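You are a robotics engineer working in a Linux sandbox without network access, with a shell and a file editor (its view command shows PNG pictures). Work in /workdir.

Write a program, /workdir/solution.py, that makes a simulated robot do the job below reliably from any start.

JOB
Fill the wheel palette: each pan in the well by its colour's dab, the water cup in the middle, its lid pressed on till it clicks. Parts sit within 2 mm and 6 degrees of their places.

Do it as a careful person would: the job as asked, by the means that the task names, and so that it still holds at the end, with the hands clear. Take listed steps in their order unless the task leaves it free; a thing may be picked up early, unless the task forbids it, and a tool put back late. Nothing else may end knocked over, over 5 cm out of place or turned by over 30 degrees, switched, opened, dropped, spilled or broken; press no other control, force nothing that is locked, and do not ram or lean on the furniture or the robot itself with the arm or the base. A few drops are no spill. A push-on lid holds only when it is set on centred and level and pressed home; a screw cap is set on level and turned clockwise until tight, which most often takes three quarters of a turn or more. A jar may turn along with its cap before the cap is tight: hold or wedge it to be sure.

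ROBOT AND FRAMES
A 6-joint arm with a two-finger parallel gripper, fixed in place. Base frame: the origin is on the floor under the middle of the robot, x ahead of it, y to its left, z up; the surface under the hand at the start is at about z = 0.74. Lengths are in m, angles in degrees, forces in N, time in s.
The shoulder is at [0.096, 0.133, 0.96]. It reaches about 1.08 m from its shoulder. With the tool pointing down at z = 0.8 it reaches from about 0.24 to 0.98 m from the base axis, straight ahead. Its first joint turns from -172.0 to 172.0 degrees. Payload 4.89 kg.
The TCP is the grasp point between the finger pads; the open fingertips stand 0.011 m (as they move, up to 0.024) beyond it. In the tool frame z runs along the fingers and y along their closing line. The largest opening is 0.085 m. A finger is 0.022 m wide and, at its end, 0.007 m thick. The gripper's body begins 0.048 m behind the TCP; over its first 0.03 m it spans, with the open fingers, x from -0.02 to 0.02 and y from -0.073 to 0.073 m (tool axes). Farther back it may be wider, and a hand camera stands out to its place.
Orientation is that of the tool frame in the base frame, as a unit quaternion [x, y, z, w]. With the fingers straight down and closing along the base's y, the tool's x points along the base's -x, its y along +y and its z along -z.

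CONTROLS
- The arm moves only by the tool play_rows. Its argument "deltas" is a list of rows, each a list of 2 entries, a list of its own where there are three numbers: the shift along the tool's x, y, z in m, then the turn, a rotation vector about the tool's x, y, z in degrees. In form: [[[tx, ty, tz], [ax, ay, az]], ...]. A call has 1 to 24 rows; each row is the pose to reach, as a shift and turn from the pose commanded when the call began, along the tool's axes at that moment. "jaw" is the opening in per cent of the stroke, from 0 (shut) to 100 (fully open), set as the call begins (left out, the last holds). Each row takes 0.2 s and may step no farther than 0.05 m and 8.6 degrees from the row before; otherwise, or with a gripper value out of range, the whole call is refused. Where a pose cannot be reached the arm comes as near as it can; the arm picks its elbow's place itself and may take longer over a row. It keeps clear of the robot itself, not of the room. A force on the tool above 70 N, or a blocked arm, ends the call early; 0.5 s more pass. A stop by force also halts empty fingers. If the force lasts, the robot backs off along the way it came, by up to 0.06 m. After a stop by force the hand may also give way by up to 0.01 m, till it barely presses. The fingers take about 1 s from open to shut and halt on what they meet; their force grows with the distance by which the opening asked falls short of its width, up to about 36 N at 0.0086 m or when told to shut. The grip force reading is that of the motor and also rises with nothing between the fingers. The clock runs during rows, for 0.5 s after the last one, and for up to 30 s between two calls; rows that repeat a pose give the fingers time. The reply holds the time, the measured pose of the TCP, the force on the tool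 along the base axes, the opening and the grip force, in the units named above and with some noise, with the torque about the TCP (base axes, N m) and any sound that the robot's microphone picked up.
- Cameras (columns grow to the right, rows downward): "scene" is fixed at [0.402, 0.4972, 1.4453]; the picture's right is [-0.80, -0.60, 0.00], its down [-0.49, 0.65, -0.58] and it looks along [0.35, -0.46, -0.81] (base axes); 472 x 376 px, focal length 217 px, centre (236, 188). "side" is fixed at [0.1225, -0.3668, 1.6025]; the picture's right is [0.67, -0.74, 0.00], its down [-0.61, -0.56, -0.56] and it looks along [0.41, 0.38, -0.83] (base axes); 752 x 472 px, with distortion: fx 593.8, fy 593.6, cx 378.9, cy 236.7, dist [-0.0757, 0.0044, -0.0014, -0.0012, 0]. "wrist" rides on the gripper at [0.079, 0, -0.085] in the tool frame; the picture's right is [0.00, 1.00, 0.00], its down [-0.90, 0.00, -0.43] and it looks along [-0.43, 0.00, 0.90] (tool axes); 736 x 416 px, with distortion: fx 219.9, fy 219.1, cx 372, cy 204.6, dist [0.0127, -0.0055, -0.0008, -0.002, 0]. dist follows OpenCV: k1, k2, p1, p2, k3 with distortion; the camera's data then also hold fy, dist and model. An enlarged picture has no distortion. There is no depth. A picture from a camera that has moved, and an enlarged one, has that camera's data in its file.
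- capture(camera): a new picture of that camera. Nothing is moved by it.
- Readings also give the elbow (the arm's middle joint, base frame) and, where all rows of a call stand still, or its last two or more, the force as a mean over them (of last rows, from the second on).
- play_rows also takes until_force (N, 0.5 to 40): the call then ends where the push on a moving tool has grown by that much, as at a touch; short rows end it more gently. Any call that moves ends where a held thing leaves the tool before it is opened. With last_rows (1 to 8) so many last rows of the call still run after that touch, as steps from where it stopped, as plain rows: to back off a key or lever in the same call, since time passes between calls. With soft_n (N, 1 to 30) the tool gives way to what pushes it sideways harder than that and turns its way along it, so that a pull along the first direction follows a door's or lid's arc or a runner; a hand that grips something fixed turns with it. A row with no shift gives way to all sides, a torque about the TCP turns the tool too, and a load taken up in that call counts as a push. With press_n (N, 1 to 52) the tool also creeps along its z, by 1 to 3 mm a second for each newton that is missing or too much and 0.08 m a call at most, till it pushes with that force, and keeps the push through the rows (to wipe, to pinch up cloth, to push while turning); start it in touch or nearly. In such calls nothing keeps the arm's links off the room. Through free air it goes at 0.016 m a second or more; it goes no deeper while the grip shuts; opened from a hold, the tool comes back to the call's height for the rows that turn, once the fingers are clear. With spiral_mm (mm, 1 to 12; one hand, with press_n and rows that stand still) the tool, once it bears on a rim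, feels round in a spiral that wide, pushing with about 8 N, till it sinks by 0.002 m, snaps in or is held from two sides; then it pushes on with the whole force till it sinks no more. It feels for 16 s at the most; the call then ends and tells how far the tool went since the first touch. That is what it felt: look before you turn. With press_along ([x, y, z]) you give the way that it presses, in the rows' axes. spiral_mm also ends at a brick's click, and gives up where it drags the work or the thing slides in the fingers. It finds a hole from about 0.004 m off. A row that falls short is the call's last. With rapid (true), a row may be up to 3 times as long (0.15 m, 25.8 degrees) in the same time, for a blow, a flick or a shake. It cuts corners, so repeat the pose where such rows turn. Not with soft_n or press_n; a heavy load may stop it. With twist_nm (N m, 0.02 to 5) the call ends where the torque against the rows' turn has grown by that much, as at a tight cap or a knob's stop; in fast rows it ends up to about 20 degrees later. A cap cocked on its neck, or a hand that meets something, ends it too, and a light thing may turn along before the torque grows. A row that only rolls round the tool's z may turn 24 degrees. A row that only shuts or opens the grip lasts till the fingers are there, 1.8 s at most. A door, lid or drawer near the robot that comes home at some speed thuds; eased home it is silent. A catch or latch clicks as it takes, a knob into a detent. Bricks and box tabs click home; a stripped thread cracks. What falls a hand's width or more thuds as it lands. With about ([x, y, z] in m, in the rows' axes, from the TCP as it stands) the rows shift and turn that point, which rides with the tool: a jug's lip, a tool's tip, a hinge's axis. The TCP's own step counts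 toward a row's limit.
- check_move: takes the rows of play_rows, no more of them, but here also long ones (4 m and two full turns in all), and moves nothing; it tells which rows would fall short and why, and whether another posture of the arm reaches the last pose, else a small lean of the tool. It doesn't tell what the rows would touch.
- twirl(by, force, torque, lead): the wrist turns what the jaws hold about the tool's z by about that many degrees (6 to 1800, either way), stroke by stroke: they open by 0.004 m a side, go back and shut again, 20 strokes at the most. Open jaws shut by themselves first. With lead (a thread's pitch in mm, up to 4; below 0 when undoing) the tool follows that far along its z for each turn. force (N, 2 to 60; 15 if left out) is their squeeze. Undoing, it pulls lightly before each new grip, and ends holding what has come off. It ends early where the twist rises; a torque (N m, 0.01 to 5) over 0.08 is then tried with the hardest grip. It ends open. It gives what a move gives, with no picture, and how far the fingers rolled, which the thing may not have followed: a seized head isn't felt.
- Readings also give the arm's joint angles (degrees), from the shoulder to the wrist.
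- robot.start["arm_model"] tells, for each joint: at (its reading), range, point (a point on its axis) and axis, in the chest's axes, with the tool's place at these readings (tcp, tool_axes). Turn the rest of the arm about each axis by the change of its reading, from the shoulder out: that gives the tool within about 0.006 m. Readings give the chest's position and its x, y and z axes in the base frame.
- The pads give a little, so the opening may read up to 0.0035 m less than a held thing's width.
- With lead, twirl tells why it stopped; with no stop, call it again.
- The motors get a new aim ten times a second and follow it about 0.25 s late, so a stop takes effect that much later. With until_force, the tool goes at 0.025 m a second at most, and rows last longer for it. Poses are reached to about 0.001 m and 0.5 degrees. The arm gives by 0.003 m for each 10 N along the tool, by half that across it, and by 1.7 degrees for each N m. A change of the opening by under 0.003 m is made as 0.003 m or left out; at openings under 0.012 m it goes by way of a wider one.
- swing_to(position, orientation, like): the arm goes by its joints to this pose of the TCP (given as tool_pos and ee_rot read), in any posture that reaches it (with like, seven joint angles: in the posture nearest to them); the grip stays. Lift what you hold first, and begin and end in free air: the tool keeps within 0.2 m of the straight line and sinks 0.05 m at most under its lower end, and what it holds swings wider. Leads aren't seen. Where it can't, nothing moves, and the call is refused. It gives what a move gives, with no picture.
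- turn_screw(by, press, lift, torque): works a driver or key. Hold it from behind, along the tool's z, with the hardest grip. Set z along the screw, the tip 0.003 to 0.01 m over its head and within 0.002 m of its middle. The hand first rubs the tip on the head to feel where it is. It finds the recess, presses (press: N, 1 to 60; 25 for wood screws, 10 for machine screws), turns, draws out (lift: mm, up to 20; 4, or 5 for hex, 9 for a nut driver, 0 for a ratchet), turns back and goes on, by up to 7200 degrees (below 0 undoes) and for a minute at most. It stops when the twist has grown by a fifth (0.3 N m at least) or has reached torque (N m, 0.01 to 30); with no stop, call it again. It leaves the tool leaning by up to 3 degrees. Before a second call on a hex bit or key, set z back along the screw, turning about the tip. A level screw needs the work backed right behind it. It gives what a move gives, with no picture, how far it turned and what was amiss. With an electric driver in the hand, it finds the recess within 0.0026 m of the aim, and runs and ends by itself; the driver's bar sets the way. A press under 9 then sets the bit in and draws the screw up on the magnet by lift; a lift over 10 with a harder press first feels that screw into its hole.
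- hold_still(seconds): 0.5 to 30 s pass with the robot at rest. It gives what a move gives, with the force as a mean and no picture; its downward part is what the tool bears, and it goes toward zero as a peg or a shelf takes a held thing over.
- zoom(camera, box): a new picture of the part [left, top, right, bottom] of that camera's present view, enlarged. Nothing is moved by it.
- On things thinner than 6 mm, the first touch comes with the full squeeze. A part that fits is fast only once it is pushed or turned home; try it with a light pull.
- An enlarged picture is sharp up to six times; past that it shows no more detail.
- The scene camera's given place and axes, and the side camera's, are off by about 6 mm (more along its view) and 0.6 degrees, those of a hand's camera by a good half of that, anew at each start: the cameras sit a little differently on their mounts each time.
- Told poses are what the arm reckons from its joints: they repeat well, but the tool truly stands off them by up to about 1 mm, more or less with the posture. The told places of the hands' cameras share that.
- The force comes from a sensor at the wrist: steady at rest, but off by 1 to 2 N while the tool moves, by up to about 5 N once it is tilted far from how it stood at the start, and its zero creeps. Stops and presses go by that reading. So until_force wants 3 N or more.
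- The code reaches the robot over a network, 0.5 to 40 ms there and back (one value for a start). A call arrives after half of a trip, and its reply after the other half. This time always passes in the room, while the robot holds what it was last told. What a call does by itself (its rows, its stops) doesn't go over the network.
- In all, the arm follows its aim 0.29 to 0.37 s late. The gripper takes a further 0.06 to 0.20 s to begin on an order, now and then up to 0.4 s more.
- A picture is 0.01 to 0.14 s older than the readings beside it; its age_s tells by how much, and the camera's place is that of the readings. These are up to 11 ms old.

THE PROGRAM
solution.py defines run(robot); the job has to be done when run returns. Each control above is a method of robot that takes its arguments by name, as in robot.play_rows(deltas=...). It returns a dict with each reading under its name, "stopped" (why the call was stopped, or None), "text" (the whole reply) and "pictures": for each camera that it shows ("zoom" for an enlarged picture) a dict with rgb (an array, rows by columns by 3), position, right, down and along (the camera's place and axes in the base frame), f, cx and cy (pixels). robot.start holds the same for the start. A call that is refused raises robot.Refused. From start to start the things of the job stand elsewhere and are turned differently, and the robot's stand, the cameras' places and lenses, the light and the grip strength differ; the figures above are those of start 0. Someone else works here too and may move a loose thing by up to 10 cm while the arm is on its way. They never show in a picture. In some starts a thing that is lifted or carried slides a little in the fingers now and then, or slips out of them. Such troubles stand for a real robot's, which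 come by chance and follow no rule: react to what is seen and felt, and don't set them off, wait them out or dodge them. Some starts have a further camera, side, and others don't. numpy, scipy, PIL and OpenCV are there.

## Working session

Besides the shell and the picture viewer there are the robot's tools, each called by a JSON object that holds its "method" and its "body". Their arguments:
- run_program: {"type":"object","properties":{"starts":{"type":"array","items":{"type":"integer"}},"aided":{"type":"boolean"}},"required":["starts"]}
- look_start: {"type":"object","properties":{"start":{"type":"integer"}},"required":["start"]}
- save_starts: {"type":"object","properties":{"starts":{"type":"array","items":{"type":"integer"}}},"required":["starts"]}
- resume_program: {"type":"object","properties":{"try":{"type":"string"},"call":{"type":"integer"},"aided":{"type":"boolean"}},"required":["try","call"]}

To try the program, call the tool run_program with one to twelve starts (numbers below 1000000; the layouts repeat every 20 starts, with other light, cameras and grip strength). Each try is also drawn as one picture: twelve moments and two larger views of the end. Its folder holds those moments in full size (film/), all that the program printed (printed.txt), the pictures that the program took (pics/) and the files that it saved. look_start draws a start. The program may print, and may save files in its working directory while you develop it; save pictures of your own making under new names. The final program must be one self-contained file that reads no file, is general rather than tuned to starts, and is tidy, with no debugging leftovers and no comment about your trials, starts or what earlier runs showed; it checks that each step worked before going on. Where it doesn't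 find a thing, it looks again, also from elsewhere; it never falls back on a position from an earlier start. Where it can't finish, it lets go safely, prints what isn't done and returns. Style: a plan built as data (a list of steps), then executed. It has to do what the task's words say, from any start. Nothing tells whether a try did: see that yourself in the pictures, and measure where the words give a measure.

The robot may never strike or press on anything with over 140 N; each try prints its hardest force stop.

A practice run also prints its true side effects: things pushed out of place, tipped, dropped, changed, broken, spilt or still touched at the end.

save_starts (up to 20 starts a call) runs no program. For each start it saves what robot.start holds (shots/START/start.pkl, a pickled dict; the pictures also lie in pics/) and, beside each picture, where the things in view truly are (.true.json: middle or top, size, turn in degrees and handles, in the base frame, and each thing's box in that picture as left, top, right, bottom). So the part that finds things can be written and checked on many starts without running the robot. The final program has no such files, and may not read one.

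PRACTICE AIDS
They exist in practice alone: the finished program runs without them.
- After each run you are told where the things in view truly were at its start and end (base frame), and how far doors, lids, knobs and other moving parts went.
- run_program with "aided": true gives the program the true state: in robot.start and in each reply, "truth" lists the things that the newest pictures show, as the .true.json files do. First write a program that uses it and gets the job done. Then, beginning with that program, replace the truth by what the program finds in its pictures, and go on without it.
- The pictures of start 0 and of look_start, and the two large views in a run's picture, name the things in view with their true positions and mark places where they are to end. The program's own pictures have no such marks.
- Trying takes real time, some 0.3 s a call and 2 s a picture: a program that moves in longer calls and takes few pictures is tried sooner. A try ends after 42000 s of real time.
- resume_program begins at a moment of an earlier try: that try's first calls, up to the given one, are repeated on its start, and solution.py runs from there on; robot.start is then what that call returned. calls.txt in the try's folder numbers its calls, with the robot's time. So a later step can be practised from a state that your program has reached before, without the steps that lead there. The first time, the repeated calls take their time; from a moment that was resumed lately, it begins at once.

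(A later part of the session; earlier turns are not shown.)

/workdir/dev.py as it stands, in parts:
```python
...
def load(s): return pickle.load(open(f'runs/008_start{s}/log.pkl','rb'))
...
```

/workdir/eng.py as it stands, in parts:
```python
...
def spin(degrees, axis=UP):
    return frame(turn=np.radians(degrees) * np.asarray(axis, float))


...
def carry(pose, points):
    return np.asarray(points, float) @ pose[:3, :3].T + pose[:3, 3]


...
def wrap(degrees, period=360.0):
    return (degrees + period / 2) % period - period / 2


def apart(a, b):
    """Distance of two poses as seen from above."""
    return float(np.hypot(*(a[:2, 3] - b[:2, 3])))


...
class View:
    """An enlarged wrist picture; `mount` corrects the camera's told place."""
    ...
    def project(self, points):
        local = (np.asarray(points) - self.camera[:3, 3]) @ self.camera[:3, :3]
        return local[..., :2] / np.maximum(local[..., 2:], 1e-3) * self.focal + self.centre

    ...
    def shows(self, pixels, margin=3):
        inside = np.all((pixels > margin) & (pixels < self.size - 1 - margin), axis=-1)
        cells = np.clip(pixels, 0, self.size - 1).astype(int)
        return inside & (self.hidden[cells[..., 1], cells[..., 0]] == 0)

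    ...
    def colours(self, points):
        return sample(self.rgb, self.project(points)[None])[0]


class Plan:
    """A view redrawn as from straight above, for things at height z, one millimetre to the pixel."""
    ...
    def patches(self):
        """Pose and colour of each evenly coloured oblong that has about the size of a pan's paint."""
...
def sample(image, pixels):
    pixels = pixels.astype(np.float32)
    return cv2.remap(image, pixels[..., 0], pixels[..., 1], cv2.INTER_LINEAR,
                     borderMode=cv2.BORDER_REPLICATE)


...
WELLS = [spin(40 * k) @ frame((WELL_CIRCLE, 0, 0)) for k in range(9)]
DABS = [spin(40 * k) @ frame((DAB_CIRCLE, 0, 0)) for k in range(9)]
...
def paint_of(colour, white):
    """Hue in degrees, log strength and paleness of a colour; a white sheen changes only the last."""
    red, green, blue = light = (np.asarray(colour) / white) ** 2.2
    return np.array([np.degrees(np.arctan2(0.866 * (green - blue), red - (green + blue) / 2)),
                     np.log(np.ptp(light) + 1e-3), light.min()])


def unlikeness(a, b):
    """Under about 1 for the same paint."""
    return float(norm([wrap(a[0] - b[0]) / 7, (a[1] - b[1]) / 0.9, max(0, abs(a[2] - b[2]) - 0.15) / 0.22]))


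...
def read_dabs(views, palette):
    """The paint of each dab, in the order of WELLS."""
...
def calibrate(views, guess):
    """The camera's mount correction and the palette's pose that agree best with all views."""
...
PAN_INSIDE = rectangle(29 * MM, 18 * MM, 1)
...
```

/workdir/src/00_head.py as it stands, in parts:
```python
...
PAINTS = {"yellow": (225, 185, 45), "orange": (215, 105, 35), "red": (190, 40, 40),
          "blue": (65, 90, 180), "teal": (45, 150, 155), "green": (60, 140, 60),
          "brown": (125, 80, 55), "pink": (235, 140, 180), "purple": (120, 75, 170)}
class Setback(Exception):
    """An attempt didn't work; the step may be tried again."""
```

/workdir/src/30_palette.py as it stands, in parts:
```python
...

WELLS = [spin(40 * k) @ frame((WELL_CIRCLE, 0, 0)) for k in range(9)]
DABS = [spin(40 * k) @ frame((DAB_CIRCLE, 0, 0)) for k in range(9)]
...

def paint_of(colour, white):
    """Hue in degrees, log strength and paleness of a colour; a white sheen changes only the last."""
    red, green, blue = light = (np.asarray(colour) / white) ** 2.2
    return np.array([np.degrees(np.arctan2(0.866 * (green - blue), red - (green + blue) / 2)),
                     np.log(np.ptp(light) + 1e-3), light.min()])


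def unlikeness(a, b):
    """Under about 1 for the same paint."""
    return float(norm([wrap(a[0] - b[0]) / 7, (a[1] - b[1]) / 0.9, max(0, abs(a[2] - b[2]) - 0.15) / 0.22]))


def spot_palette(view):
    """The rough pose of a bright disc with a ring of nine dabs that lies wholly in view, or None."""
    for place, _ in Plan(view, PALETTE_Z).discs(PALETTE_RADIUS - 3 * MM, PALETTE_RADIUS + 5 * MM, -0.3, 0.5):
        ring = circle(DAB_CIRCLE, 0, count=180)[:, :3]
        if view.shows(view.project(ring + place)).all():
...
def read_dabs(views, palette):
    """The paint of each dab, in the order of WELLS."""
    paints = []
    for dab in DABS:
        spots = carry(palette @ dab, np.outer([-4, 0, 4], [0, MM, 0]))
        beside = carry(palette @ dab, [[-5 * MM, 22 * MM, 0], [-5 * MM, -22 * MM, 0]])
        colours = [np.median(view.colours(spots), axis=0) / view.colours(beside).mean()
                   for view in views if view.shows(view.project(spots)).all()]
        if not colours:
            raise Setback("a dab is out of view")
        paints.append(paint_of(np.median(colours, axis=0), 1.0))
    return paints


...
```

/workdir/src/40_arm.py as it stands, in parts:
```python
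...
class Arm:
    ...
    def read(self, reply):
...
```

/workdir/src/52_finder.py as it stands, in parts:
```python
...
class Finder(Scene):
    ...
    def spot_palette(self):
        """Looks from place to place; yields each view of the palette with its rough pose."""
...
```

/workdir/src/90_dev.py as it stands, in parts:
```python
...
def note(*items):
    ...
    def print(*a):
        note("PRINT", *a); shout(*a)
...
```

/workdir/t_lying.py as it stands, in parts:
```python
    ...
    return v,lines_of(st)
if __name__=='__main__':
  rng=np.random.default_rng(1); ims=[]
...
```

View /workdir/v/sheet.png

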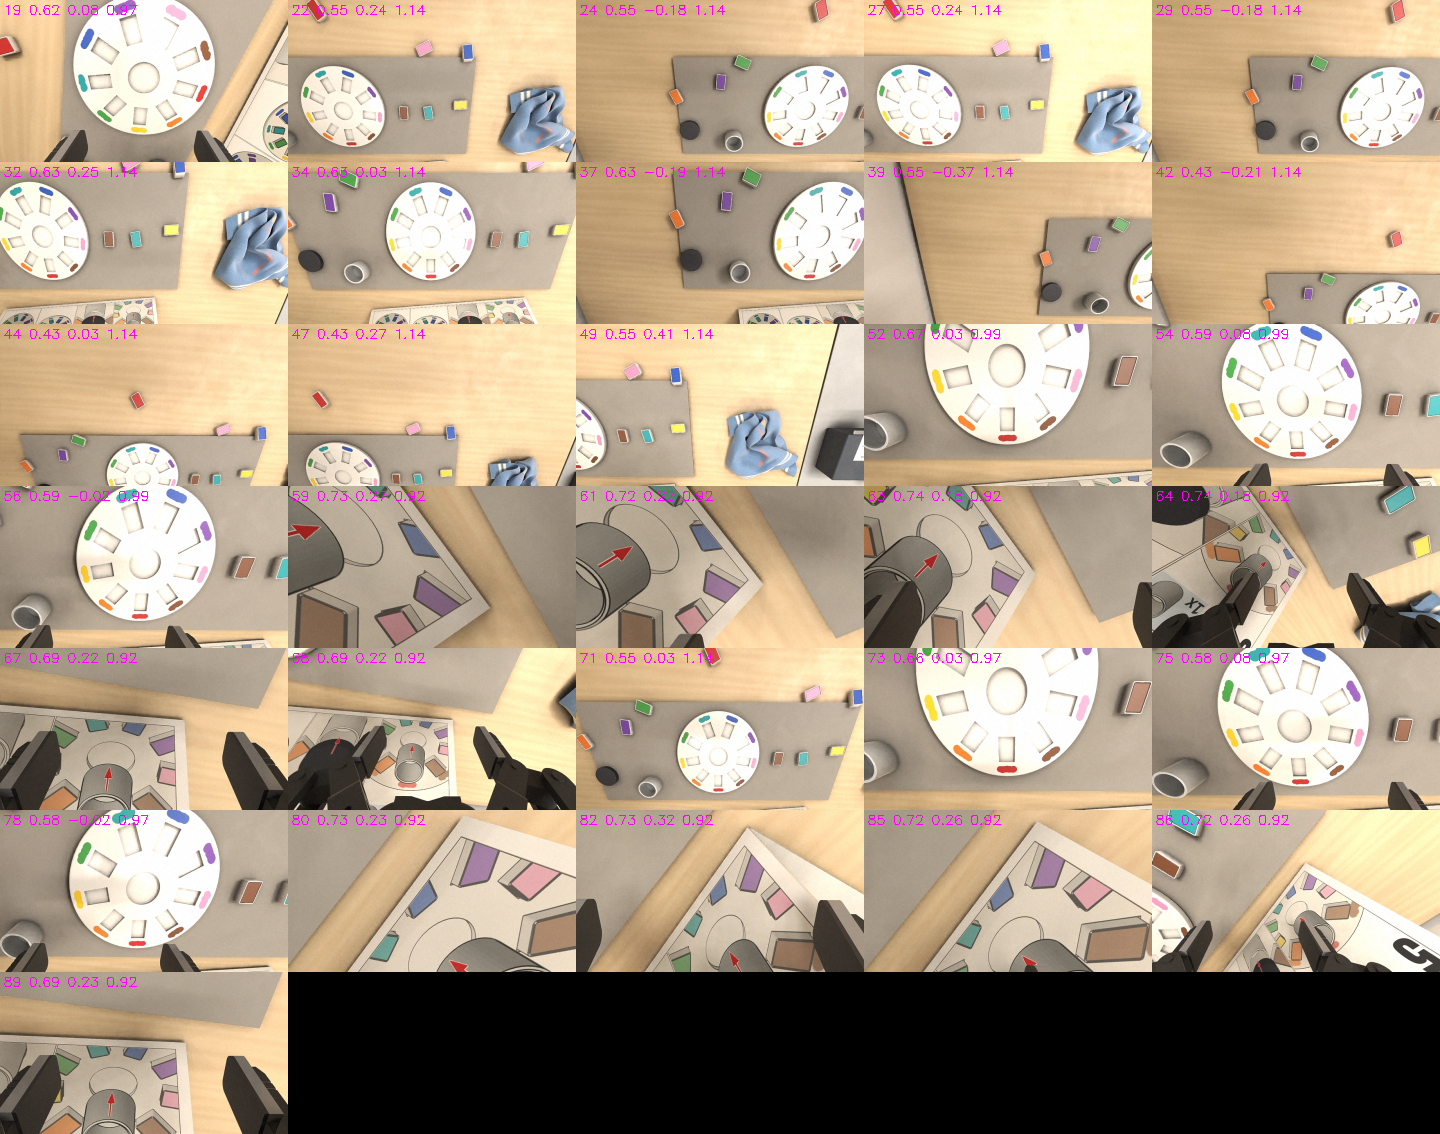

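```bash
cd /workdir && cat > offl.py <<'E'
import glob,json,cv2,numpy as np,importlib.util,sys,os
def load_engine():
    s=''.join(open(f).read() for f in sorted(glob.glob('/workdir/src/*.py')) if 'dev' not in f)+'\ndef note(*a): pass\n'
    import types; m=types.ModuleType('engine'); sys.modules['engine']=m; exec(compile(s,'engine','exec'),m.__dict__); return m
E=load_engine()
def pic(run,k):
    f=f'/workdir/runs/{run}/pics/{k:03d}_zoom'
    p=json.load(open(f+'.json')); p['rgb']=cv2.imread(f+'.png')[...,::-1].copy(); return p
def ids(run): return sorted(int(os.path.basename(f).split('_')[0]) for f in glob.glob(f'/workdir/runs/{run}/pics/*_zoom.png'))
def setup(run):
    """Repeats study_palette on a try's own pictures."""
    ks=ids(run)
    for i,k in enumerate(ks):
        rough=E.spot_palette(E.View(pic(run,k),np.eye(4)))
        if rough is not None: break
    views=[E.View(pic(run,k),np.eye(4)) for k in ks[i+1:i+8]]
    mount,palette=E.calibrate(views,rough)
    return mount,palette,views,ks[i+8:]
E
cat > t19.py <<'E'
from offl import *
np.set_printoptions(precision=2,suppress=True,linewidth=170)
run='025_start41'; mount,pal,views,ks=setup(run)
dabs=E.read_dabs(views,pal)
for d,D in zip(dabs,E.DABS):
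    print(d,[v.colours(E.carry(pal@D,[[0,0,0]]))[0].astype(int).tolist() for v in views[:4]])
for k in (22,27,32,34,44,47,49,71,64):
    v=E.View(pic(run,k),mount)
    print(k,v.colours(np.array([[.625,.308,.76]])))
    for pose,c in E.Plan(v,0.758).patches():
        if np.hypot(*(pose[:2,3]-(.625,.308)))<.02:
            across = E.PAN_INSIDE[:, None, :3] + E.PAN_INSIDE[:, None, 3:6] * np.linspace(-2.5, 3, 12)[:, None] * .001
            white = np.percentile(E.sample(v.white, v.project(E.carry(pose, across))).max(axis=1), 70)
            p=E.paint_of(c,1.08*white); print('   ',c,white,p,min(E.unlikeness(p,d) for d in dabs))
E
python t19.py
```

```text
[ 1.03 -0.23  0.06] [[127, 114, 104], [234, 79, 70], [157, 99, 91], [252, 80, 73]]
[11.85 -1.17  0.05] [[136, 83, 56], [169, 116, 89], [146, 91, 62], [168, 111, 76]]
[-24.18  -0.72   0.53] [[252, 151, 180], [250, 194, 221], [254, 175, 204], [253, 196, 228]]
[-87.7   -0.89   0.14] [[154, 95, 189], [255, 255, 255], [154, 99, 185], [178, 124, 207]]
[-128.34   -0.65    0.09] [[73, 108, 201], [255, 254, 253], [103, 126, 202], [111, 136, 218]]
[178.15  -0.88   0.04] [[53, 173, 171], [255, 246, 228], [91, 175, 173], [77, 184, 182]]
[117.99  -1.05   0.08] [[79, 163, 72], [254, 239, 220], [93, 165, 87], [84, 163, 79]]
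[38.1   0.1   0.03] [[247, 197, 46], [251, 206, 48], [242, 192, 53], [246, 198, 56]]
[13.67  0.05  0.03] [[240, 118, 43], [252, 142, 56], [251, 131, 49], [255, 149, 67]]
22 [[255.   241.24 109.94]]
    [254.22 240.74 107.93] 206.52286 [52.95  0.12  0.2 ] 2.1245296001434326
27 [[253.44 254.44 121.44]]
    [254.29 254.1  122.89] 226.14014 [59.9  -0.14  0.22] 3.130430221557617
32 [[254.88 254.88 127.23]]
    [254.25 254.1  125.46] 222.40079 [59.92 -0.11  0.24] 3.136934757232666
34 [[253.31 252.09 126.76]]
    [254.31 254.19 127.31] 222.19482 [59.93 -0.12  0.25] 3.1434342861175537
44 [[254.43 247.12  94.24]]
    [254.33 244.81  92.7 ] 204.91963 [55.32  0.19  0.15] 2.461823781097186
47 [[255.   239.41  93.88]]
    [254.13 237.25  90.61] 201.13174 [51.64  0.24  0.15] 1.9400771420653566
49 [[253.64 253.41  98.86]]
    [253.99 252.97  99.33] 218.3748 [59.5   0.03  0.15] 3.058147476288243
71 [[252.66 249.42 104.16]]
    [254.24 251.18 107.  ] 215.14804 [58.44  0.04  0.18] 2.9073517322540283
64 [[254.21 241.62 106.61]]
    [254.28 242.67 106.69] 228.39375 [53.98 -0.09  0.16] 2.279266167039031
```

{"method": "save_starts", "body": {"starts": [49,50,51,53,55,56,57,41,42,44,46,47,0,23,33,36,28,29,30,31]}}

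```text
shots/49: start.pkl, pics/000_scene.true.json, pics/000_wrist.true.json, pics/000_side.true.json
shots/50: start.pkl, pics/000_scene.true.json, pics/000_wrist.true.json, pics/000_side.true.json
shots/51: start.pkl, pics/000_scene.true.json, pics/000_wrist.true.json, pics/000_side.true.json
shots/53: start.pkl, pics/000_scene.true.json, pics/000_wrist.true.json, pics/000_side.true.json
shots/55: start.pkl, pics/000_scene.true.json, pics/000_wrist.true.json, pics/000_side.true.json
shots/56: start.pkl, pics/000_scene.true.json, pics/000_wrist.true.json, pics/000_side.true.json
shots/57: start.pkl, pics/000_scene.true.json, pics/000_wrist.true.json, pics/000_side.true.json
shots/41: start.pkl, pics/000_scene.true.json, pics/000_wrist.true.json, pics/000_side.true.json
shots/42: start.pkl, pics/000_scene.true.json, pics/000_wrist.true.json, pics/000_side.true.json
shots/44: start.pkl, pics/000_scene.true.json, pics/000_wrist.true.json, pics/000_side.true.json
shots/46: start.pkl, pics/000_scene.true.json, pics/000_wrist.true.json, pics/000_side.true.json
shots/47: start.pkl, pics/000_scene.true.json, pics/000_wrist.true.json, pics/000_side.true.json
shots/0: start.pkl, pics/000_scene.true.json, pics/000_wrist.true.json, pics/000_side.true.json
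shots/23: start.pkl, pics/000_scene.true.json, pics/000_wrist.true.json, pics/000_side.true.json
shots/33: start.pkl, pics/000_scene.true.json, pics/000_wrist.true.json, pics/000_side.true.json
shots/36: start.pkl, pics/000_scene.true.json, pics/000_wrist.true.json, pics/000_side.true.json
shots/28: start.pkl, pics/000_scene.true.json, pics/000_wrist.true.json, pics/000_side.true.json
shots/29: start.pkl, pics/000_scene.true.json, pics/000_wrist.true.json, pics/000_side.true.json
shots/30: start.pkl, pics/000_scene.true.json, pics/000_wrist.true.json, pics/000_side.true.json
shots/31: start.pkl, pics/000_scene.true.json, pics/000_wrist.true.json, pics/000_side.true.json
```

```bash
cd /workdir && nproc && ls shots/41 shots/41/pics && head -c 700 shots/41/pics/*wrist.true.json
```

```text
2
shots/41:
pics
start.pkl

shots/41/pics:
000_scene.json
000_scene.png
000_scene.true.json
000_side.json
000_side.png
000_side.true.json
000_wrist.json
000_wrist.png
000_wrist.true.json
{"time_s": 0.0, "things": [{"name": "red watercolour pan", "centre": [0.444, 0.015, 0.746], "size": [0.031, 0.02, 0.012], "yaw": 28.0, "tilt": 0, "foot_top_z": [0.74, 0.752], "box": [451, 28, 477, 64]}, {"name": "orange watercolour pan", "centre": [0.606, -0.283, 0.754], "size": [0.031, 0.02, 0.012], "yaw": 24.0, "tilt": 0, "foot_top_z": [0.748, 0.76], "box": [238, 161, 264, 185]}, {"name": "yellow watercolour pan", "centre": [0.625, 0.308, 0.754], "size": [0.031, 0.02, 0.012], "yaw": -87.0, "tilt": 0, "foot_top_z": [0.748, 0.76], "box": [616, 179, 648, 194]}, {"name": "green watercolour pan", "centre": [0.535, -0.132, 0.754], "size": [0.031, 0.02, 0.012], "yaw": -112.0, "tilt": 0, "foot_top
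```

```bash
cd /workdir && cat > t20.py <<'E'
from offl import *
import pickle
from multiprocessing import Pool
cv2.setNumThreads(1)
def work(run):
    s=run.split('start')[1]; truth={}
    for f in glob.glob(f'shots/{s}/pics/*.true.json'):
        for t in json.load(open(f))['things']:
            if t['name'].endswith(' pan'): truth[t['name'].split()[0]]=np.array(t['centre'])
    try: mount,pal,views,ks=setup(run)
    except Exception as e: print(run,e); return None
    dabs=E.read_dabs(views,pal)
    costs=[[E.unlikeness(E.paint_of(c,225),d) for d in dabs] for c in E.PAINTS.values()]
    wells=dict(zip(E.PAINTS,E.linear_sum_assignment(costs)[1]))
    raw={}
    for n,w in wells.items():
        dab=E.DABS[w]; spots=E.carry(pal@dab,np.outer([-4,0,4],[0,.001,0])); beside=E.carry(pal@dab,[[-.005,.022,0],[-.005,-.022,0]])
        raw[n]=[(np.median(v.colours(spots),axis=0),v.colours(beside).mean()) for v in views if v.shows(v.project(spots)).all()]
    rows=[]
    for k in ks:
        v=E.View(pic(run,k),mount)
        if v.focal>800: continue
        for pose,c in E.Plan(v,0.760).patches():
            across = E.PAN_INSIDE[:, None, :3] + E.PAN_INSIDE[:, None, 3:6] * np.linspace(-2.5, 3, 12)[:, None] * .001
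            white = np.percentile(E.sample(v.white, v.project(E.carry(pose, across))).max(axis=1), 70)
            name=None
            for n in wells:
                if n in truth and np.hypot(*(pose[:2,3]-truth[n][:2]))<.012: name=n
                if E.apart(pose,pal@E.WELLS[wells[n]])<.009: name=n+'*'
            if min(E.apart(pose,pal@d) for d in E.DABS)<.006: name='dab'
            rows.append((k,name,c,white,pose[:2,3]-pal[:2,3],v.camera[2,3]))
    return run,raw,rows
if __name__=='__main__':
    runs=[os.path.basename(r) for p in ('025','019') for r in sorted(glob.glob(f'runs/{p}_*'))]+[f'011_start{k}' for k in (28,29,30,31)]
    pickle.dump([r for r in Pool(2).map(work,runs) if r],open('col.pkl','wb'))
E
time python t20.py
cat > t21.py <<'E'
from offl import *
import pickle,collections
np.set_printoptions(precision=2,suppress=True,linewidth=170)
D=pickle.load(open('col.pkl','rb'))
print('dab clip share / hue by run')
for run,raw,rows in D:
    print(run[4:].ljust(8),' '.join(f"{n[:3]} {np.mean([c.max()>250 for c,w in raw[n]]):.1f}/{E.paint_of(np.median([c/w for c,w in raw[n]],axis=0),1)[0]:.0f}" for n in ('yellow','orange','red','pink','brown','purple','blue')))
st=collections.defaultdict(list)
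for run,raw,rows in D:
    dabs={n:E.paint_of(np.median([c/w for c,w in raw[n]],axis=0),1) for n in raw}
    for k,name,c,white,xy,z in rows:
        if name and name!='dab':
            n=name.strip('*'); p=E.paint_of(c,1.08*white)
            best=min((E.unlikeness(p,d),m) for m,d in dabs.items())
            st[n].append((c.max()>250,E.unlikeness(p,dabs[n]),best[1]!=n and best[0]<1.4))
for n,a in st.items():
    a=np.array(a,float); c=a[:,0]>0
    print(n,len(a),'clipped',c.sum(),'miss clipped',(a[c,1]>1.4).sum(),'miss unclipped',(a[~c,1]>1.4).sum(),'wrong',a[:,2].sum(),np.percentile(a[~c,1],[50,90,99]))
E
python t21.py
```

```text
dab clip share / hue by run
start41  yel 0.6/38 ora 0.7/14 red 0.1/1 pin 1.0/-24 bro 0.0/12 pur 0.0/-88 blu 0.0/-128
start42  yel 0.0/39 ora 0.0/12 red 0.0/1 pin 0.0/-16 bro 0.0/16 pur 0.0/-92 blu 0.0/-129
start44  yel 0.0/44 ora 0.0/13 red 0.0/0 pin 0.0/-24 bro 0.0/16 pur 0.0/-101 blu 0.0/-129
start46  yel 0.0/42 ora 0.0/12 red 0.0/1 pin 0.0/-25 bro 0.0/15 pur 0.0/-100 blu 0.0/-128
start47  yel 0.0/42 ora 0.0/13 red 0.0/1 pin 0.0/-16 bro 0.0/16 pur 0.0/-97 blu 0.0/-130
start49  yel 0.1/44 ora 0.4/13 red 0.0/1 pin 0.9/-27 bro 0.0/16 pur 0.0/-99 blu 0.0/-129
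start50  yel 0.0/47 ora 0.0/14 red 0.0/0 pin 0.1/-30 bro 0.0/18 pur 0.0/-105 blu 0.0/-129
start51  yel 0.0/41 ora 0.1/13 red 0.0/1 pin 0.7/-16 bro 0.0/16 pur 0.0/-95 blu 0.0/-129
start53  yel 0.0/42 ora 0.0/12 red 0.0/1 pin 0.3/-20 bro 0.0/15 pur 0.0/-98 blu 0.0/-128
start55  yel 0.0/41 ora 0.0/13 red 0.0/1 pin 0.1/-21 bro 0.0/16 pur 0.0/-98 blu 0.0/-129
start56  yel 0.0/41 ora 0.0/12 red 0.0/0 pin 0.0/-23 bro 0.0/14 pur 0.0/-100 blu 0.0/-128
start57  yel 0.0/42 ora 0.0/13 red 0.0/1 pin 0.0/-22 bro 0.0/15 pur 0.0/-100 blu 0.0/-128
start0   yel 0.0/38 ora 0.0/12 red 0.0/1 pin 0.0/-16 bro 0.0/14 pur 0.0/-93 blu 0.0/-129
start23  yel 0.4/27 ora 0.6/8 red 0.0/1 pin 1.0/-5 bro 0.0/11 pur 0.0/-50 blu 0.0/-128
start33  yel 0.0/39 ora 0.0/12 red 0.0/1 pin 0.0/-18 bro 0.0/15 pur 0.0/-96 blu 0.0/-128
start36  yel 0.0/39 ora 0.0/11 red 0.0/0 pin 0.3/-22 bro 0.0/13 pur 0.0/-98 blu 0.0/-127
start28  yel 0.0/40 ora 0.1/13 red 0.0/1 pin 0.6/-16 bro 0.0/13 pur 0.0/-94 blu 0.0/-129
start29  yel 0.0/39 ora 0.0/12 red 0.0/1 pin 0.0/-12 bro 0.0/15 pur 0.0/-93 blu 0.0/-129
start30  yel 0.0/39 ora 0.0/12 red 0.0/1 pin 0.1/-13 bro 0.0/15 pur 0.0/-92 blu 0.0/-129
start31  yel 0.0/40 ora 0.0/11 red 0.0/0 pin 0.0/-19 bro 0.0/16 pur 0.0/-98 blu 0.0/-129
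pink 663 clipped 110 miss clipped 18 miss unclipped 14 wrong 0.0 [0.3  0.64 2.75]
blue 615 clipped 3 miss clipped 3 miss unclipped 1 wrong 0.0 [0.28 0.42 0.92]
yellow 746 clipped 60 miss clipped 27 miss unclipped 2 wrong 0.0 [0.24 0.43 0.79]
teal 536 clipped 1 miss clipped 1 miss unclipped 5 wrong 0.0 [0.33 0.55 1.21]
brown 609 clipped 1 miss clipped 1 miss unclipped 6 wrong 0.0 [0.29 0.51 0.9 ]
green 482 clipped 0 miss clipped 0 miss unclipped 18 wrong 0.0 [ 0.32  0.63 13.3 ]
purple 485 clipped 1 miss clipped 1 miss unclipped 13 wrong 0.0 [ 0.27  0.53 10.31]
orange 557 clipped 28 miss clipped 0 miss unclipped 3 wrong 0.0 [0.26 0.42 0.57]
red 525 clipped 1 miss clipped 1 miss unclipped 5 wrong 0.0 [0.27 0.44 0.79]
real	1m46.068s
user	2m59.217s
sys	0m6.595s
```

```bash
cd /workdir && cat > t22.py <<'E'
from offl import *
import pickle,collections
from itertools import product
np.set_printoptions(precision=2,suppress=True,linewidth=170)
D=pickle.load(open('col.pkl','rb'))
def readings(c,w,G): return [E.paint_of(c*np.array(g),w) for g in product(*[G if l>248 else (1,) for l in c])]
for G,pick in (((1,),0),((1,1.07,1.15,1.25),0),((1,1.07,1.15,1.25),1)):
  st=collections.defaultdict(list); false=[]; wrong=[]
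  for run,raw,rows in D:
    dabs={}
    for n in raw:
        r=sorted(raw[n],key=lambda x:x[0].max())
        if pick: r=r[:max(2,sum(c.max()<=248 for c,w in r))]
        dabs[n]=E.paint_of(np.median([c/w for c,w in r],axis=0),1)
    for k,name,c,white,xy,z in rows:
        if name=='dab' or (xy[0]>0.15 and abs(xy[1])<.3): continue
        ps=readings(c,1.08*white,G)
        cost={m:min(E.unlikeness(p,d) for p in ps) for m,d in dabs.items()}
        best=min(cost,key=cost.get)
        if name:
            n=name.strip('*'); st[n].append((c.max()>248,cost[n],best!=n))
            if best!=n and cost[best]<2.8: wrong.append((run,k,name,best,round(cost[best],1),round(cost[n],1),c.astype(int).tolist()))
        else: false.append((cost[best],best,run,k,c.astype(int).tolist(),xy.round(2).tolist()))
  print(G,pick)
  for n in('yellow','pink','orange'):
    a=np.array(st[n],float); c=a[:,0]>0
    print('  ',n,'clipped',c.sum(),'miss',(a[c,1]>1.4).sum(),np.percentile(a[c,1],[50,90,100]),'unclipped',np.percentile(a[~c,1],[50,90,99]))
  print('  unassigned',np.histogram([f[0] for f in false],[0,.7,1,1.4,1.8,2.2,2.8,99])[0],'wrong',len(wrong))
for w in wrong[:12]: print(w)
print(collections.Counter(f[1] for f in false if 1.4<f[0]<2.8))
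for f in [f for f in false if 1<f[0]<2.2][::12][:25]: print(f)
E
python t22.py
```

```text
(1,) 0
   yellow clipped 62 miss 27 [1.23 3.13 3.15] unclipped [0.24 0.43 0.79]
   pink clipped 123 miss 19 [0.46 1.54 5.72] unclipped [0.3  0.64 2.97]
   orange clipped 32 miss 0 [0.22 0.47 0.56] unclipped [0.26 0.42 0.58]
  unassigned [432  24  28  81 133 102 129] wrong 36
(1, 1.07, 1.15, 1.25) 0
   yellow clipped 62 miss 0 [0.45 0.69 1.09] unclipped [0.24 0.43 0.79]
   pink clipped 123 miss 13 [0.37 1.4  2.58] unclipped [0.3  0.64 2.97]
   orange clipped 32 miss 0 [0.2  0.41 0.56] unclipped [0.26 0.42 0.58]
  unassigned [438  23  26  80 132 101 129] wrong 48
(1, 1.07, 1.15, 1.25) 1
   yellow clipped 62 miss 0 [0.46 0.68 1.11] unclipped [0.23 0.42 0.79]
   pink clipped 123 miss 4 [0.3  0.95 2.45] unclipped [0.3  0.55 2.86]
   orange clipped 32 miss 0 [0.15 0.25 0.56] unclipped [0.25 0.38 0.53]
  unassigned [438  23  29  90 122  98 129] wrong 41
('025_start41', 544, 'pink*', 'red', 1.1, 1.2, [248, 144, 172])
('025_start41', 550, 'pink*', 'red', 1.2, 1.2, [252, 149, 177])
('019_start23', 22, 'teal*', 'yellow', 2.6, 20.9, [243, 199, 168])
('019_start23', 22, 'blue*', 'pink', 2.3, 19.9, [252, 207, 175])
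('019_start23', 22, 'green*', 'yellow', 2.6, 13.2, [237, 194, 164])
('019_start23', 22, 'purple*', 'pink', 2.2, 9.0, [254, 214, 182])
('019_start23', 22, 'brown*', 'yellow', 2.5, 2.9, [240, 197, 166])
('019_start23', 22, 'orange*', 'yellow', 2.7, 3.2, [226, 185, 155])
('019_start23', 22, 'red*', 'yellow', 2.5, 3.7, [226, 185, 155])
('019_start23', 27, 'teal*', 'yellow', 2.6, 20.9, [230, 188, 159])
('019_start23', 27, 'blue*', 'yellow', 2.8, 21.5, [239, 196, 166])
('019_start23', 27, 'green*', 'yellow', 2.6, 13.2, [225, 184, 155])
Counter({'yellow': 154, 'brown': 71, 'blue': 59, 'teal': 18, 'red': 5, 'green': 2, 'orange': 1})
(1.6722022842659312, 'yellow', '025_start41', 22, [153, 129, 101], [-0.12, 0.2])
(1.6308665843406587, 'yellow', '025_start41', 68, [30, 25, 18], [0.26, 0.47])
(1.9216206955888562, 'yellow', '025_start41', 156, [191, 163, 128], [-0.12, 0.04])
(2.02578818480078, 'yellow', '025_start41', 477, [86, 76, 64], [0.07, -0.2])
(1.5301418290884137, 'yellow', '025_start42', 209, [15, 13, 10], [-0.42, -0.09])
(1.5414939196787414, 'yellow', '025_start42', 478, [26, 23, 19], [0.08, -0.09])
(2.148024480445224, 'yellow', '025_start46', 386, [123, 107, 83], [0.12, -0.25])
(1.9431083730253185, 'yellow', '025_start47', 217, [14, 13, 10], [0.1, -0.01])
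(1.4532522361809086, 'teal', '025_start49', 303, [112, 172, 164], [0.14, 0.16])
(1.8717325773897056, 'blue', '025_start53', 22, [81, 102, 129], [0.06, 0.51])
(2.1694387518852842, 'brown', '025_start55', 299, [12, 10, 7], [0.08, 0.35])
(1.8306237980784548, 'yellow', '025_start57', 390, [96, 82, 61], [0.05, -0.33])
(2.072764867671478, 'brown', '019_start23', 35, [46, 33, 25], [0.18, 0.45])
(1.5653934572306414, 'brown', '019_start23', 348, [109, 85, 66], [-0.02, -0.1])
(1.8285532770478987, 'blue', '019_start33', 22, [54, 68, 89], [0.01, 0.51])
(2.041148689984269, 'blue', '011_start28', 22, [59, 75, 95], [0.01, 0.51])
(2.068888441848218, 'yellow', '011_start28', 51, [153, 131, 99], [-0.11, -0.07])
(1.3493193700481443, 'blue', '011_start29', 223, [87, 99, 119], [0.14, 0.18])
(2.1890446981855285, 'yellow', '011_start30', 266, [16, 14, 11], [0.0, 0.08])
(1.9318640605116741, 'brown', '011_start31', 214, [17, 15, 12], [0.13, 0.07])
(1.5449868631132155, 'brown', '011_start31', 470, [25, 21, 18], [0.12, 0.11])
```

```bash
cd /workdir && cat > t23.py <<'E'
from offl import *
import pickle,collections
from itertools import product
np.set_printoptions(precision=2,suppress=True,linewidth=170)
D=pickle.load(open('col.pkl','rb'))
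G=(1,1.07,1.15,1.25)
def readings(c,w): return [E.paint_of(c*np.array(g),w) for g in product(*[G if l>248 else (1,) for l in c])]
marg=collections.defaultdict(list)
for run,raw,rows in D:
    dabs={}
    for n in raw:
        r=sorted(raw[n],key=lambda x:x[0].max()); r=r[:max(2,sum(c.max()<=248 for c,w in r))]
        dabs[n]=E.paint_of(np.median([c/w for c,w in r],axis=0),1)
    if run in('025_start41','019_start23','025_start50'): print(run,'pink',dabs['pink'],'red',dabs['red'],'orange',dabs['orange'],'brown',dabs['brown'],[(c.astype(int).tolist(),int(w)) for c,w in raw['pink']])
    for k,name,c,white,xy,z in rows:
        if not name or name=='dab': continue
        ps=readings(c,1.08*white); n=name.strip('*')
        cost={m:min(E.unlikeness(p,d) for p in ps) for m,d in dabs.items()}
        other=min((v,m) for m,v in cost.items() if m!=n)
        if cost[n]<2: marg[n,other[1]].append((other[0]-cost[n],run[4:],k,name,c.astype(int).tolist(),int(white),ps[0],round(cost[n],2)))
for key,a in marg.items():
    a.sort(key=lambda x:x[0])
    if a[0][0]<0.8:
        print(key,len(a),np.percentile([x[0] for x in a],[0,1,5,50]))
        for x in a[:4]: print('    ',round(x[0],2),*x[1:])
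E
python t23.py
```

```text
025_start41 pink [-20.06  -0.54   0.46] red [ 1.05 -0.28  0.06] orange [11.    0.13  0.03] brown [11.85 -1.17  0.05] [([252, 151, 183], 243), ([253, 195, 224], 254), ([254, 175, 204], 253), ([253, 196, 228], 253), ([255, 189, 219], 253), ([254, 183, 209], 254), ([254, 197, 229], 252)]
025_start50 pink [-30.13  -0.67   0.4 ] red [ 0.42 -0.58  0.04] orange [14.14 -0.1   0.03] brown [18.19 -1.83  0.06] [([226, 148, 187], 237), ([242, 172, 211], 254), ([217, 147, 184], 223), ([221, 153, 190], 232), ([210, 140, 178], 217), ([250, 175, 216], 254), ([243, 167, 209], 253)]
019_start23 pink [-3.61 -0.1   0.37] red [ 1.03 -0.09  0.03] orange [7.75 0.38 0.02] brown [10.59 -1.1   0.04] [([254, 134, 146], 216), ([254, 146, 154], 230), ([255, 154, 166], 230), ([255, 140, 150], 220), ([253, 143, 156], 225), ([254, 161, 172], 241), ([254, 171, 185], 247)]
('pink', 'red') 654 [-0.1   0.35  0.84  2.25]
     -0.1 start41 544 pink* [248, 144, 172] 240 [-11.39  -0.46   0.28] 1.25
     -0.01 start41 550 pink* [252, 149, 177] 239 [-11.61  -0.43   0.3 ] 1.21
     0.08 start41 427 pink* [253, 157, 184] 244 [-12.09  -0.52   0.32] 1.14
     0.17 start41 458 pink* [254, 151, 181] 244 [-12.65  -0.47   0.3 ] 1.06
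('brown', 'orange') 601 [0.1  0.63 1.12 1.82]
     0.1 start23 220 brown [158, 95, 69] 158 [11.01 -0.35  0.14] 0.84
     0.33 start23 22 brown [149, 85, 57] 161 [10.62 -0.47  0.09] 0.7
     0.38 start23 27 brown [140, 80, 53] 153 [10.47 -0.49  0.08] 0.67
     0.41 start0 121 brown [142, 102, 84] 167 [13.77 -0.91  0.19] 0.73
('red', 'orange') 513 [0.24 0.61 1.04 1.56]
     0.24 start23 102 red [228, 100, 86] 174 [2.63 0.3  0.18] 0.49
     0.43 start23 22 red [215, 63, 52] 166 [1.22 0.36 0.07] 0.5
     0.49 start23 220 red* [210, 60, 49] 165 [1.22 0.31 0.06] 0.45
     0.49 start23 27 red [203, 59, 49] 160 [1.21 0.31 0.06] 0.45
('orange', 'brown') 149 [0.63 0.86 0.94 1.25]
     0.63 start57 63 orange [165, 85, 37] 196 [11.31 -0.59  0.02] 0.69
     0.84 start41 211 orange [223, 123, 71] 212 [11.23 -0.14  0.08] 0.31
     0.89 start49 120 orange* [206, 120, 70] 222 [12.78 -0.44  0.07] 0.47
     0.9 start41 209 orange [204, 99, 38] 196 [10.04 -0.11  0.02] 0.3
```

```bash
cd /workdir && python - <<'E'
def sub(f,a,b):
    s=open(f).read(); assert s.count(a)==1,(f,a,s.count(a)); open(f,'w').write(s.replace(a,b))
f='src/30_palette.py'
sub(f,'''WELLS = [spin(40''','''CLIPPED = 248
WELLS = [spin(40''')
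sub(f,'''def paint_of(colour, white):
    """Hue in degrees, log strength and paleness of a colour; a white sheen changes only the last."""
    red, green, blue = light = (np.asarray(colour) / white) ** 2.2
    return np.array([np.degrees(np.arctan2(0.866 * (green - blue), red - (green + blue) / 2)),
                     np.log(np.ptp(light) + 1e-3), light.min()])


def unlikeness(a, b):
    """Under about 1 for the same paint."""
    return float(norm([wrap(a[0] - b[0]) / 7, (a[1] - b[1]) / 0.9, max(0, abs(a[2] - b[2]) - 0.15) / 0.22]))
''','''def paint_of(colour, white):
    """Rows of hue in degrees, log strength and paleness; a white sheen changes only the last.

    An over-exposed channel may truly be brighter than it shows, so it gives a row for each such reading.
    """
    gains = list(product(*[(1, 1.07, 1.15, 1.25) if level > CLIPPED else (1,) for level in colour]))
    red, green, blue = light = (np.multiply(gains, colour).T / white) ** 2.2
    return np.column_stack([np.degrees(np.arctan2(0.866 * (green - blue), red - (green + blue) / 2)),
                            np.log(np.ptp(light, axis=0) + 1e-3), light.min(axis=0)])


def unlikeness(a, b):
    """Under about 1 for the same paint."""
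    hue, strength, paleness = (a[:, None] - b).T
    return float(norm([wrap(hue) / 7, strength / 0.9, np.maximum(0, np.abs(paleness) - 0.15) / 0.22], axis=0).min())
''')
sub(f,'''        colours = [np.median(view.colours(spots), axis=0) / view.colours(beside).mean()
                   for view in views if view.shows(view.project(spots)).all()]
        if not colours:
            raise Setback("a dab is out of view")
        paints.append(paint_of(np.median(colours, axis=0), 1.0))
''','''        readings = np.array([[*np.median(view.colours(spots), axis=0), view.colours(beside).mean()]
                             for view in views if view.shows(view.project(spots)).all()])
        if not len(readings):
            raise Setback("a dab is out of view")
        peaks = readings[:, :3].max(axis=1)
        usable = readings[np.argsort(readings[:, :3].sum(axis=1))[:2]] if peaks.min() > CLIPPED else readings[peaks <= CLIPPED]
        *colour, white = np.median(usable, axis=0)
        paints.append(paint_of(colour, white))
''')
E
cat > t24.py <<'E'
from offl import *
import pickle,collections
np.set_printoptions(precision=2,suppress=True,linewidth=170)
D=pickle.load(open('col.pkl','rb'))
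for mode in (0,1,2):
  marg=collections.defaultdict(list); own=collections.defaultdict(list); false=[]
  for run,raw,rows in D:
    dabs={}
    for n in raw:
        R=np.array([[*c,w] for c,w in raw[n]]); peaks=R[:,:3].max(1)
        if mode==0: u=R[np.argsort(R[:,:3].sum(1))[:2]] if peaks.min()>248 else R[peaks<=248]
        if mode==1: u=R[np.argsort(R[:,:3].sum(1))[:3]]
        if mode==2: u=R
        m=np.median(u,axis=0); dabs[n]=E.paint_of(m[:3],m[3])
    costs=[[E.unlikeness(E.paint_of(c,225),d) for d in dabs.values()] for c in E.PAINTS.values()]
    assert list(E.linear_sum_assignment(costs)[1])==list(range(9)),run
    for k,name,c,white,xy,z in rows:
        if name=='dab' or (xy[0]>0.15 and abs(xy[1])<.3): continue
        p=E.paint_of(c,1.08*white); cost={m:E.unlikeness(p,d) for m,d in dabs.items()}
        if not name: false.append(min(cost.values())); continue
        n=name.strip('*'); other=min((v,m) for m,v in cost.items() if m!=n)
        own[n].append(cost[n])
        if cost[n]<2: marg[n,other[1]].append(other[0]-cost[n])
  print('mode',mode,'miss',{n:int((np.array(a)>1.4).sum()) for n,a in own.items()},np.histogram(false,[0,.7,1,1.4,1.8])[0])
  for key,a in marg.items():
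    if min(a)<0.8: print('  ',key,len(a),np.percentile(a,[0,1,5,50]))
E
python t24.py
```

```text
mode 0 miss {'pink': 12, 'blue': 4, 'yellow': 2, 'teal': 6, 'brown': 7, 'green': 18, 'purple': 12, 'orange': 3, 'red': 6} [438  23  32  89]
   ('pink', 'red') 654 [0.14 0.94 1.19 2.2 ]
   ('brown', 'orange') 601 [0.04 0.58 1.1  1.72]
   ('orange', 'brown') 194 [0.67 0.76 0.91 1.23]
   ('red', 'pink') 28 [0.21 0.24 0.34 0.83]
   ('pink', 'orange') 2 [0.67 0.67 0.68 0.76]Traceback (most recent call last):
  File "/workdir/t24.py", line 16, in <module>
    assert list(E.linear_sum_assignment(costs)[1])==list(range(9)),run
           ^^^^^^^^^^^^^^^^^^^^^^^^^^^^^^^^^^^^^^^^^^^^^^^^^^^^^^^
AssertionError: 025_start51
```

```bash
cd /workdir && cat > t24.py <<'E'
from offl import *
import pickle,collections
from itertools import product
np.set_printoptions(precision=2,suppress=True,linewidth=170)
D=pickle.load(open('col.pkl','rb'))
def P(c,w,G):
    gains=list(product(*[G if l>248 else (1,) for l in c])); r,g,b=light=(np.multiply(gains,c).T/w)**2.2
    return np.column_stack([np.degrees(np.arctan2(.866*(g-b),r-(g+b)/2)),np.log(np.ptp(light,axis=0)+1e-3),light.min(0)])
def U(a,b,k):
    h,s,p=(a[:,None]-b).T
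    return np.linalg.norm([E.wrap(h)/7,s/k[0],np.maximum(0,np.abs(p)-k[1])/k[2]],axis=0).min()
for GD,k in (((1,),(.9,.15,.22)),((1,1.07),(.9,.15,.22)),((1,1.07,1.15),(.9,.15,.22)),((1,1.07),(.9,.12,.18)),((1,1.07,1.15,1.25),(.9,.12,.18))):
  marg=collections.defaultdict(list); own=collections.defaultdict(list); false=[]
  for run,raw,rows in D:
    dabs={}
    for n in raw:
        R=np.array([[*c,w] for c,w in raw[n]]); R=R[np.argsort(R[:,:3].sum(1))]
        m=np.median(R[:max(2,(R[:,:3].max(1)<=248).sum())],axis=0); dabs[n]=P(m[:3],m[3],GD)
    costs=[[U(P(c,225,(1,)),d,k) for d in dabs.values()] for c in E.PAINTS.values()]
    a=list(E.linear_sum_assignment(costs)[1])
    if a!=list(range(9)): print('naming',run,a)
    for kk,name,c,white,xy,z in rows:
        if name=='dab' or (xy[0]>0.15 and abs(xy[1])<.3): continue
        p=P(c,1.08*white,(1,1.07,1.15,1.25)); cost={m:U(p,d,k) for m,d in dabs.items()}
        if not name: false.append(min(cost.values())); continue
        n=name.strip('*'); other=min((v,m) for m,v in cost.items() if m!=n)
        if cost[n]<3: own[n].append(cost[n])
        if cost[n]<2: marg[n,other[1]].append(other[0]-cost[n])
  print(GD,k,'miss',{n[:3]:int((np.array(a)>1.4).sum()) for n,a in own.items()},np.histogram(false,[0,.7,1,1.4,1.8])[0])
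  for key,a in marg.items():
    if min(a)<0.6: print('  ',key,len(a),np.sort(a)[:6])
E
python t24.py
```

```text
(1,) (0.9, 0.15, 0.22) miss {'pin': 6, 'blu': 0, 'yel': 2, 'tea': 1, 'bro': 3, 'gre': 2, 'pur': 4, 'ora': 1, 'red': 0} [438  23  32  89]
   ('pink', 'red') 654 [0.14 0.57 0.66 0.73 0.82 0.84]
   ('brown', 'orange') 601 [0.04 0.27 0.31 0.45 0.49 0.49]
   ('red', 'orange') 467 [0.28 0.47 0.52 0.53 0.64 0.86]
   ('red', 'pink') 22 [0.52 0.66 0.68 0.68 0.7  0.72]
   ('pink', 'orange') 1 [0.41]
(1, 1.07) (0.9, 0.15, 0.22) miss {'pin': 6, 'blu': 0, 'yel': 2, 'tea': 1, 'bro': 3, 'gre': 2, 'pur': 4, 'ora': 1, 'red': 0} [438  23  32  89]
   ('pink', 'red') 654 [0.14 0.87 0.88 0.88 0.91 0.91]
   ('brown', 'orange') 601 [0.04 0.27 0.31 0.45 0.49 0.49]
   ('red', 'pink') 28 [0.27 0.36 0.42 0.44 0.49 0.59]
   ('pink', 'orange') 1 [0.53]
(1, 1.07, 1.15) (0.9, 0.15, 0.22) miss {'pin': 6, 'blu': 0, 'yel': 2, 'tea': 1, 'bro': 3, 'gre': 2, 'pur': 4, 'ora': 1, 'red': 0} [438  23  32  89]
   ('pink', 'red') 654 [0.14 0.87 0.88 0.91 0.92 0.93]
   ('brown', 'orange') 601 [0.04 0.27 0.31 0.45 0.49 0.49]
   ('red', 'pink') 28 [0.21 0.31 0.39 0.4  0.46 0.59]
(1, 1.07) (0.9, 0.12, 0.18) miss {'pin': 9, 'blu': 0, 'yel': 0, 'tea': 2, 'bro': 0, 'gre': 2, 'pur': 4, 'ora': 0, 'red': 0} [438  22  26  69]
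   ('pink', 'red') 653 [0.36 0.96 1.02 1.05 1.08 1.08]
   ('brown', 'orange') 601 [0.04 0.27 0.31 0.46 0.49 0.49]
   ('red', 'orange') 489 [0.27 0.47 0.52 0.52 0.53 0.64]
(1, 1.07, 1.15, 1.25) (0.9, 0.12, 0.18) miss {'pin': 9, 'blu': 0, 'yel': 0, 'tea': 2, 'bro': 0, 'gre': 2, 'pur': 4, 'ora': 0, 'red': 0} [438  22  26  69]
   ('pink', 'red') 653 [0.36 1.02 1.02 1.09 1.13 1.15]
   ('brown', 'orange') 601 [0.04 0.27 0.31 0.46 0.49 0.49]
   ('red', 'orange') 488 [0.47 0.52 0.52 0.53 0.64 0.68]
   ('red', 'pink') 1 [0.24]
```

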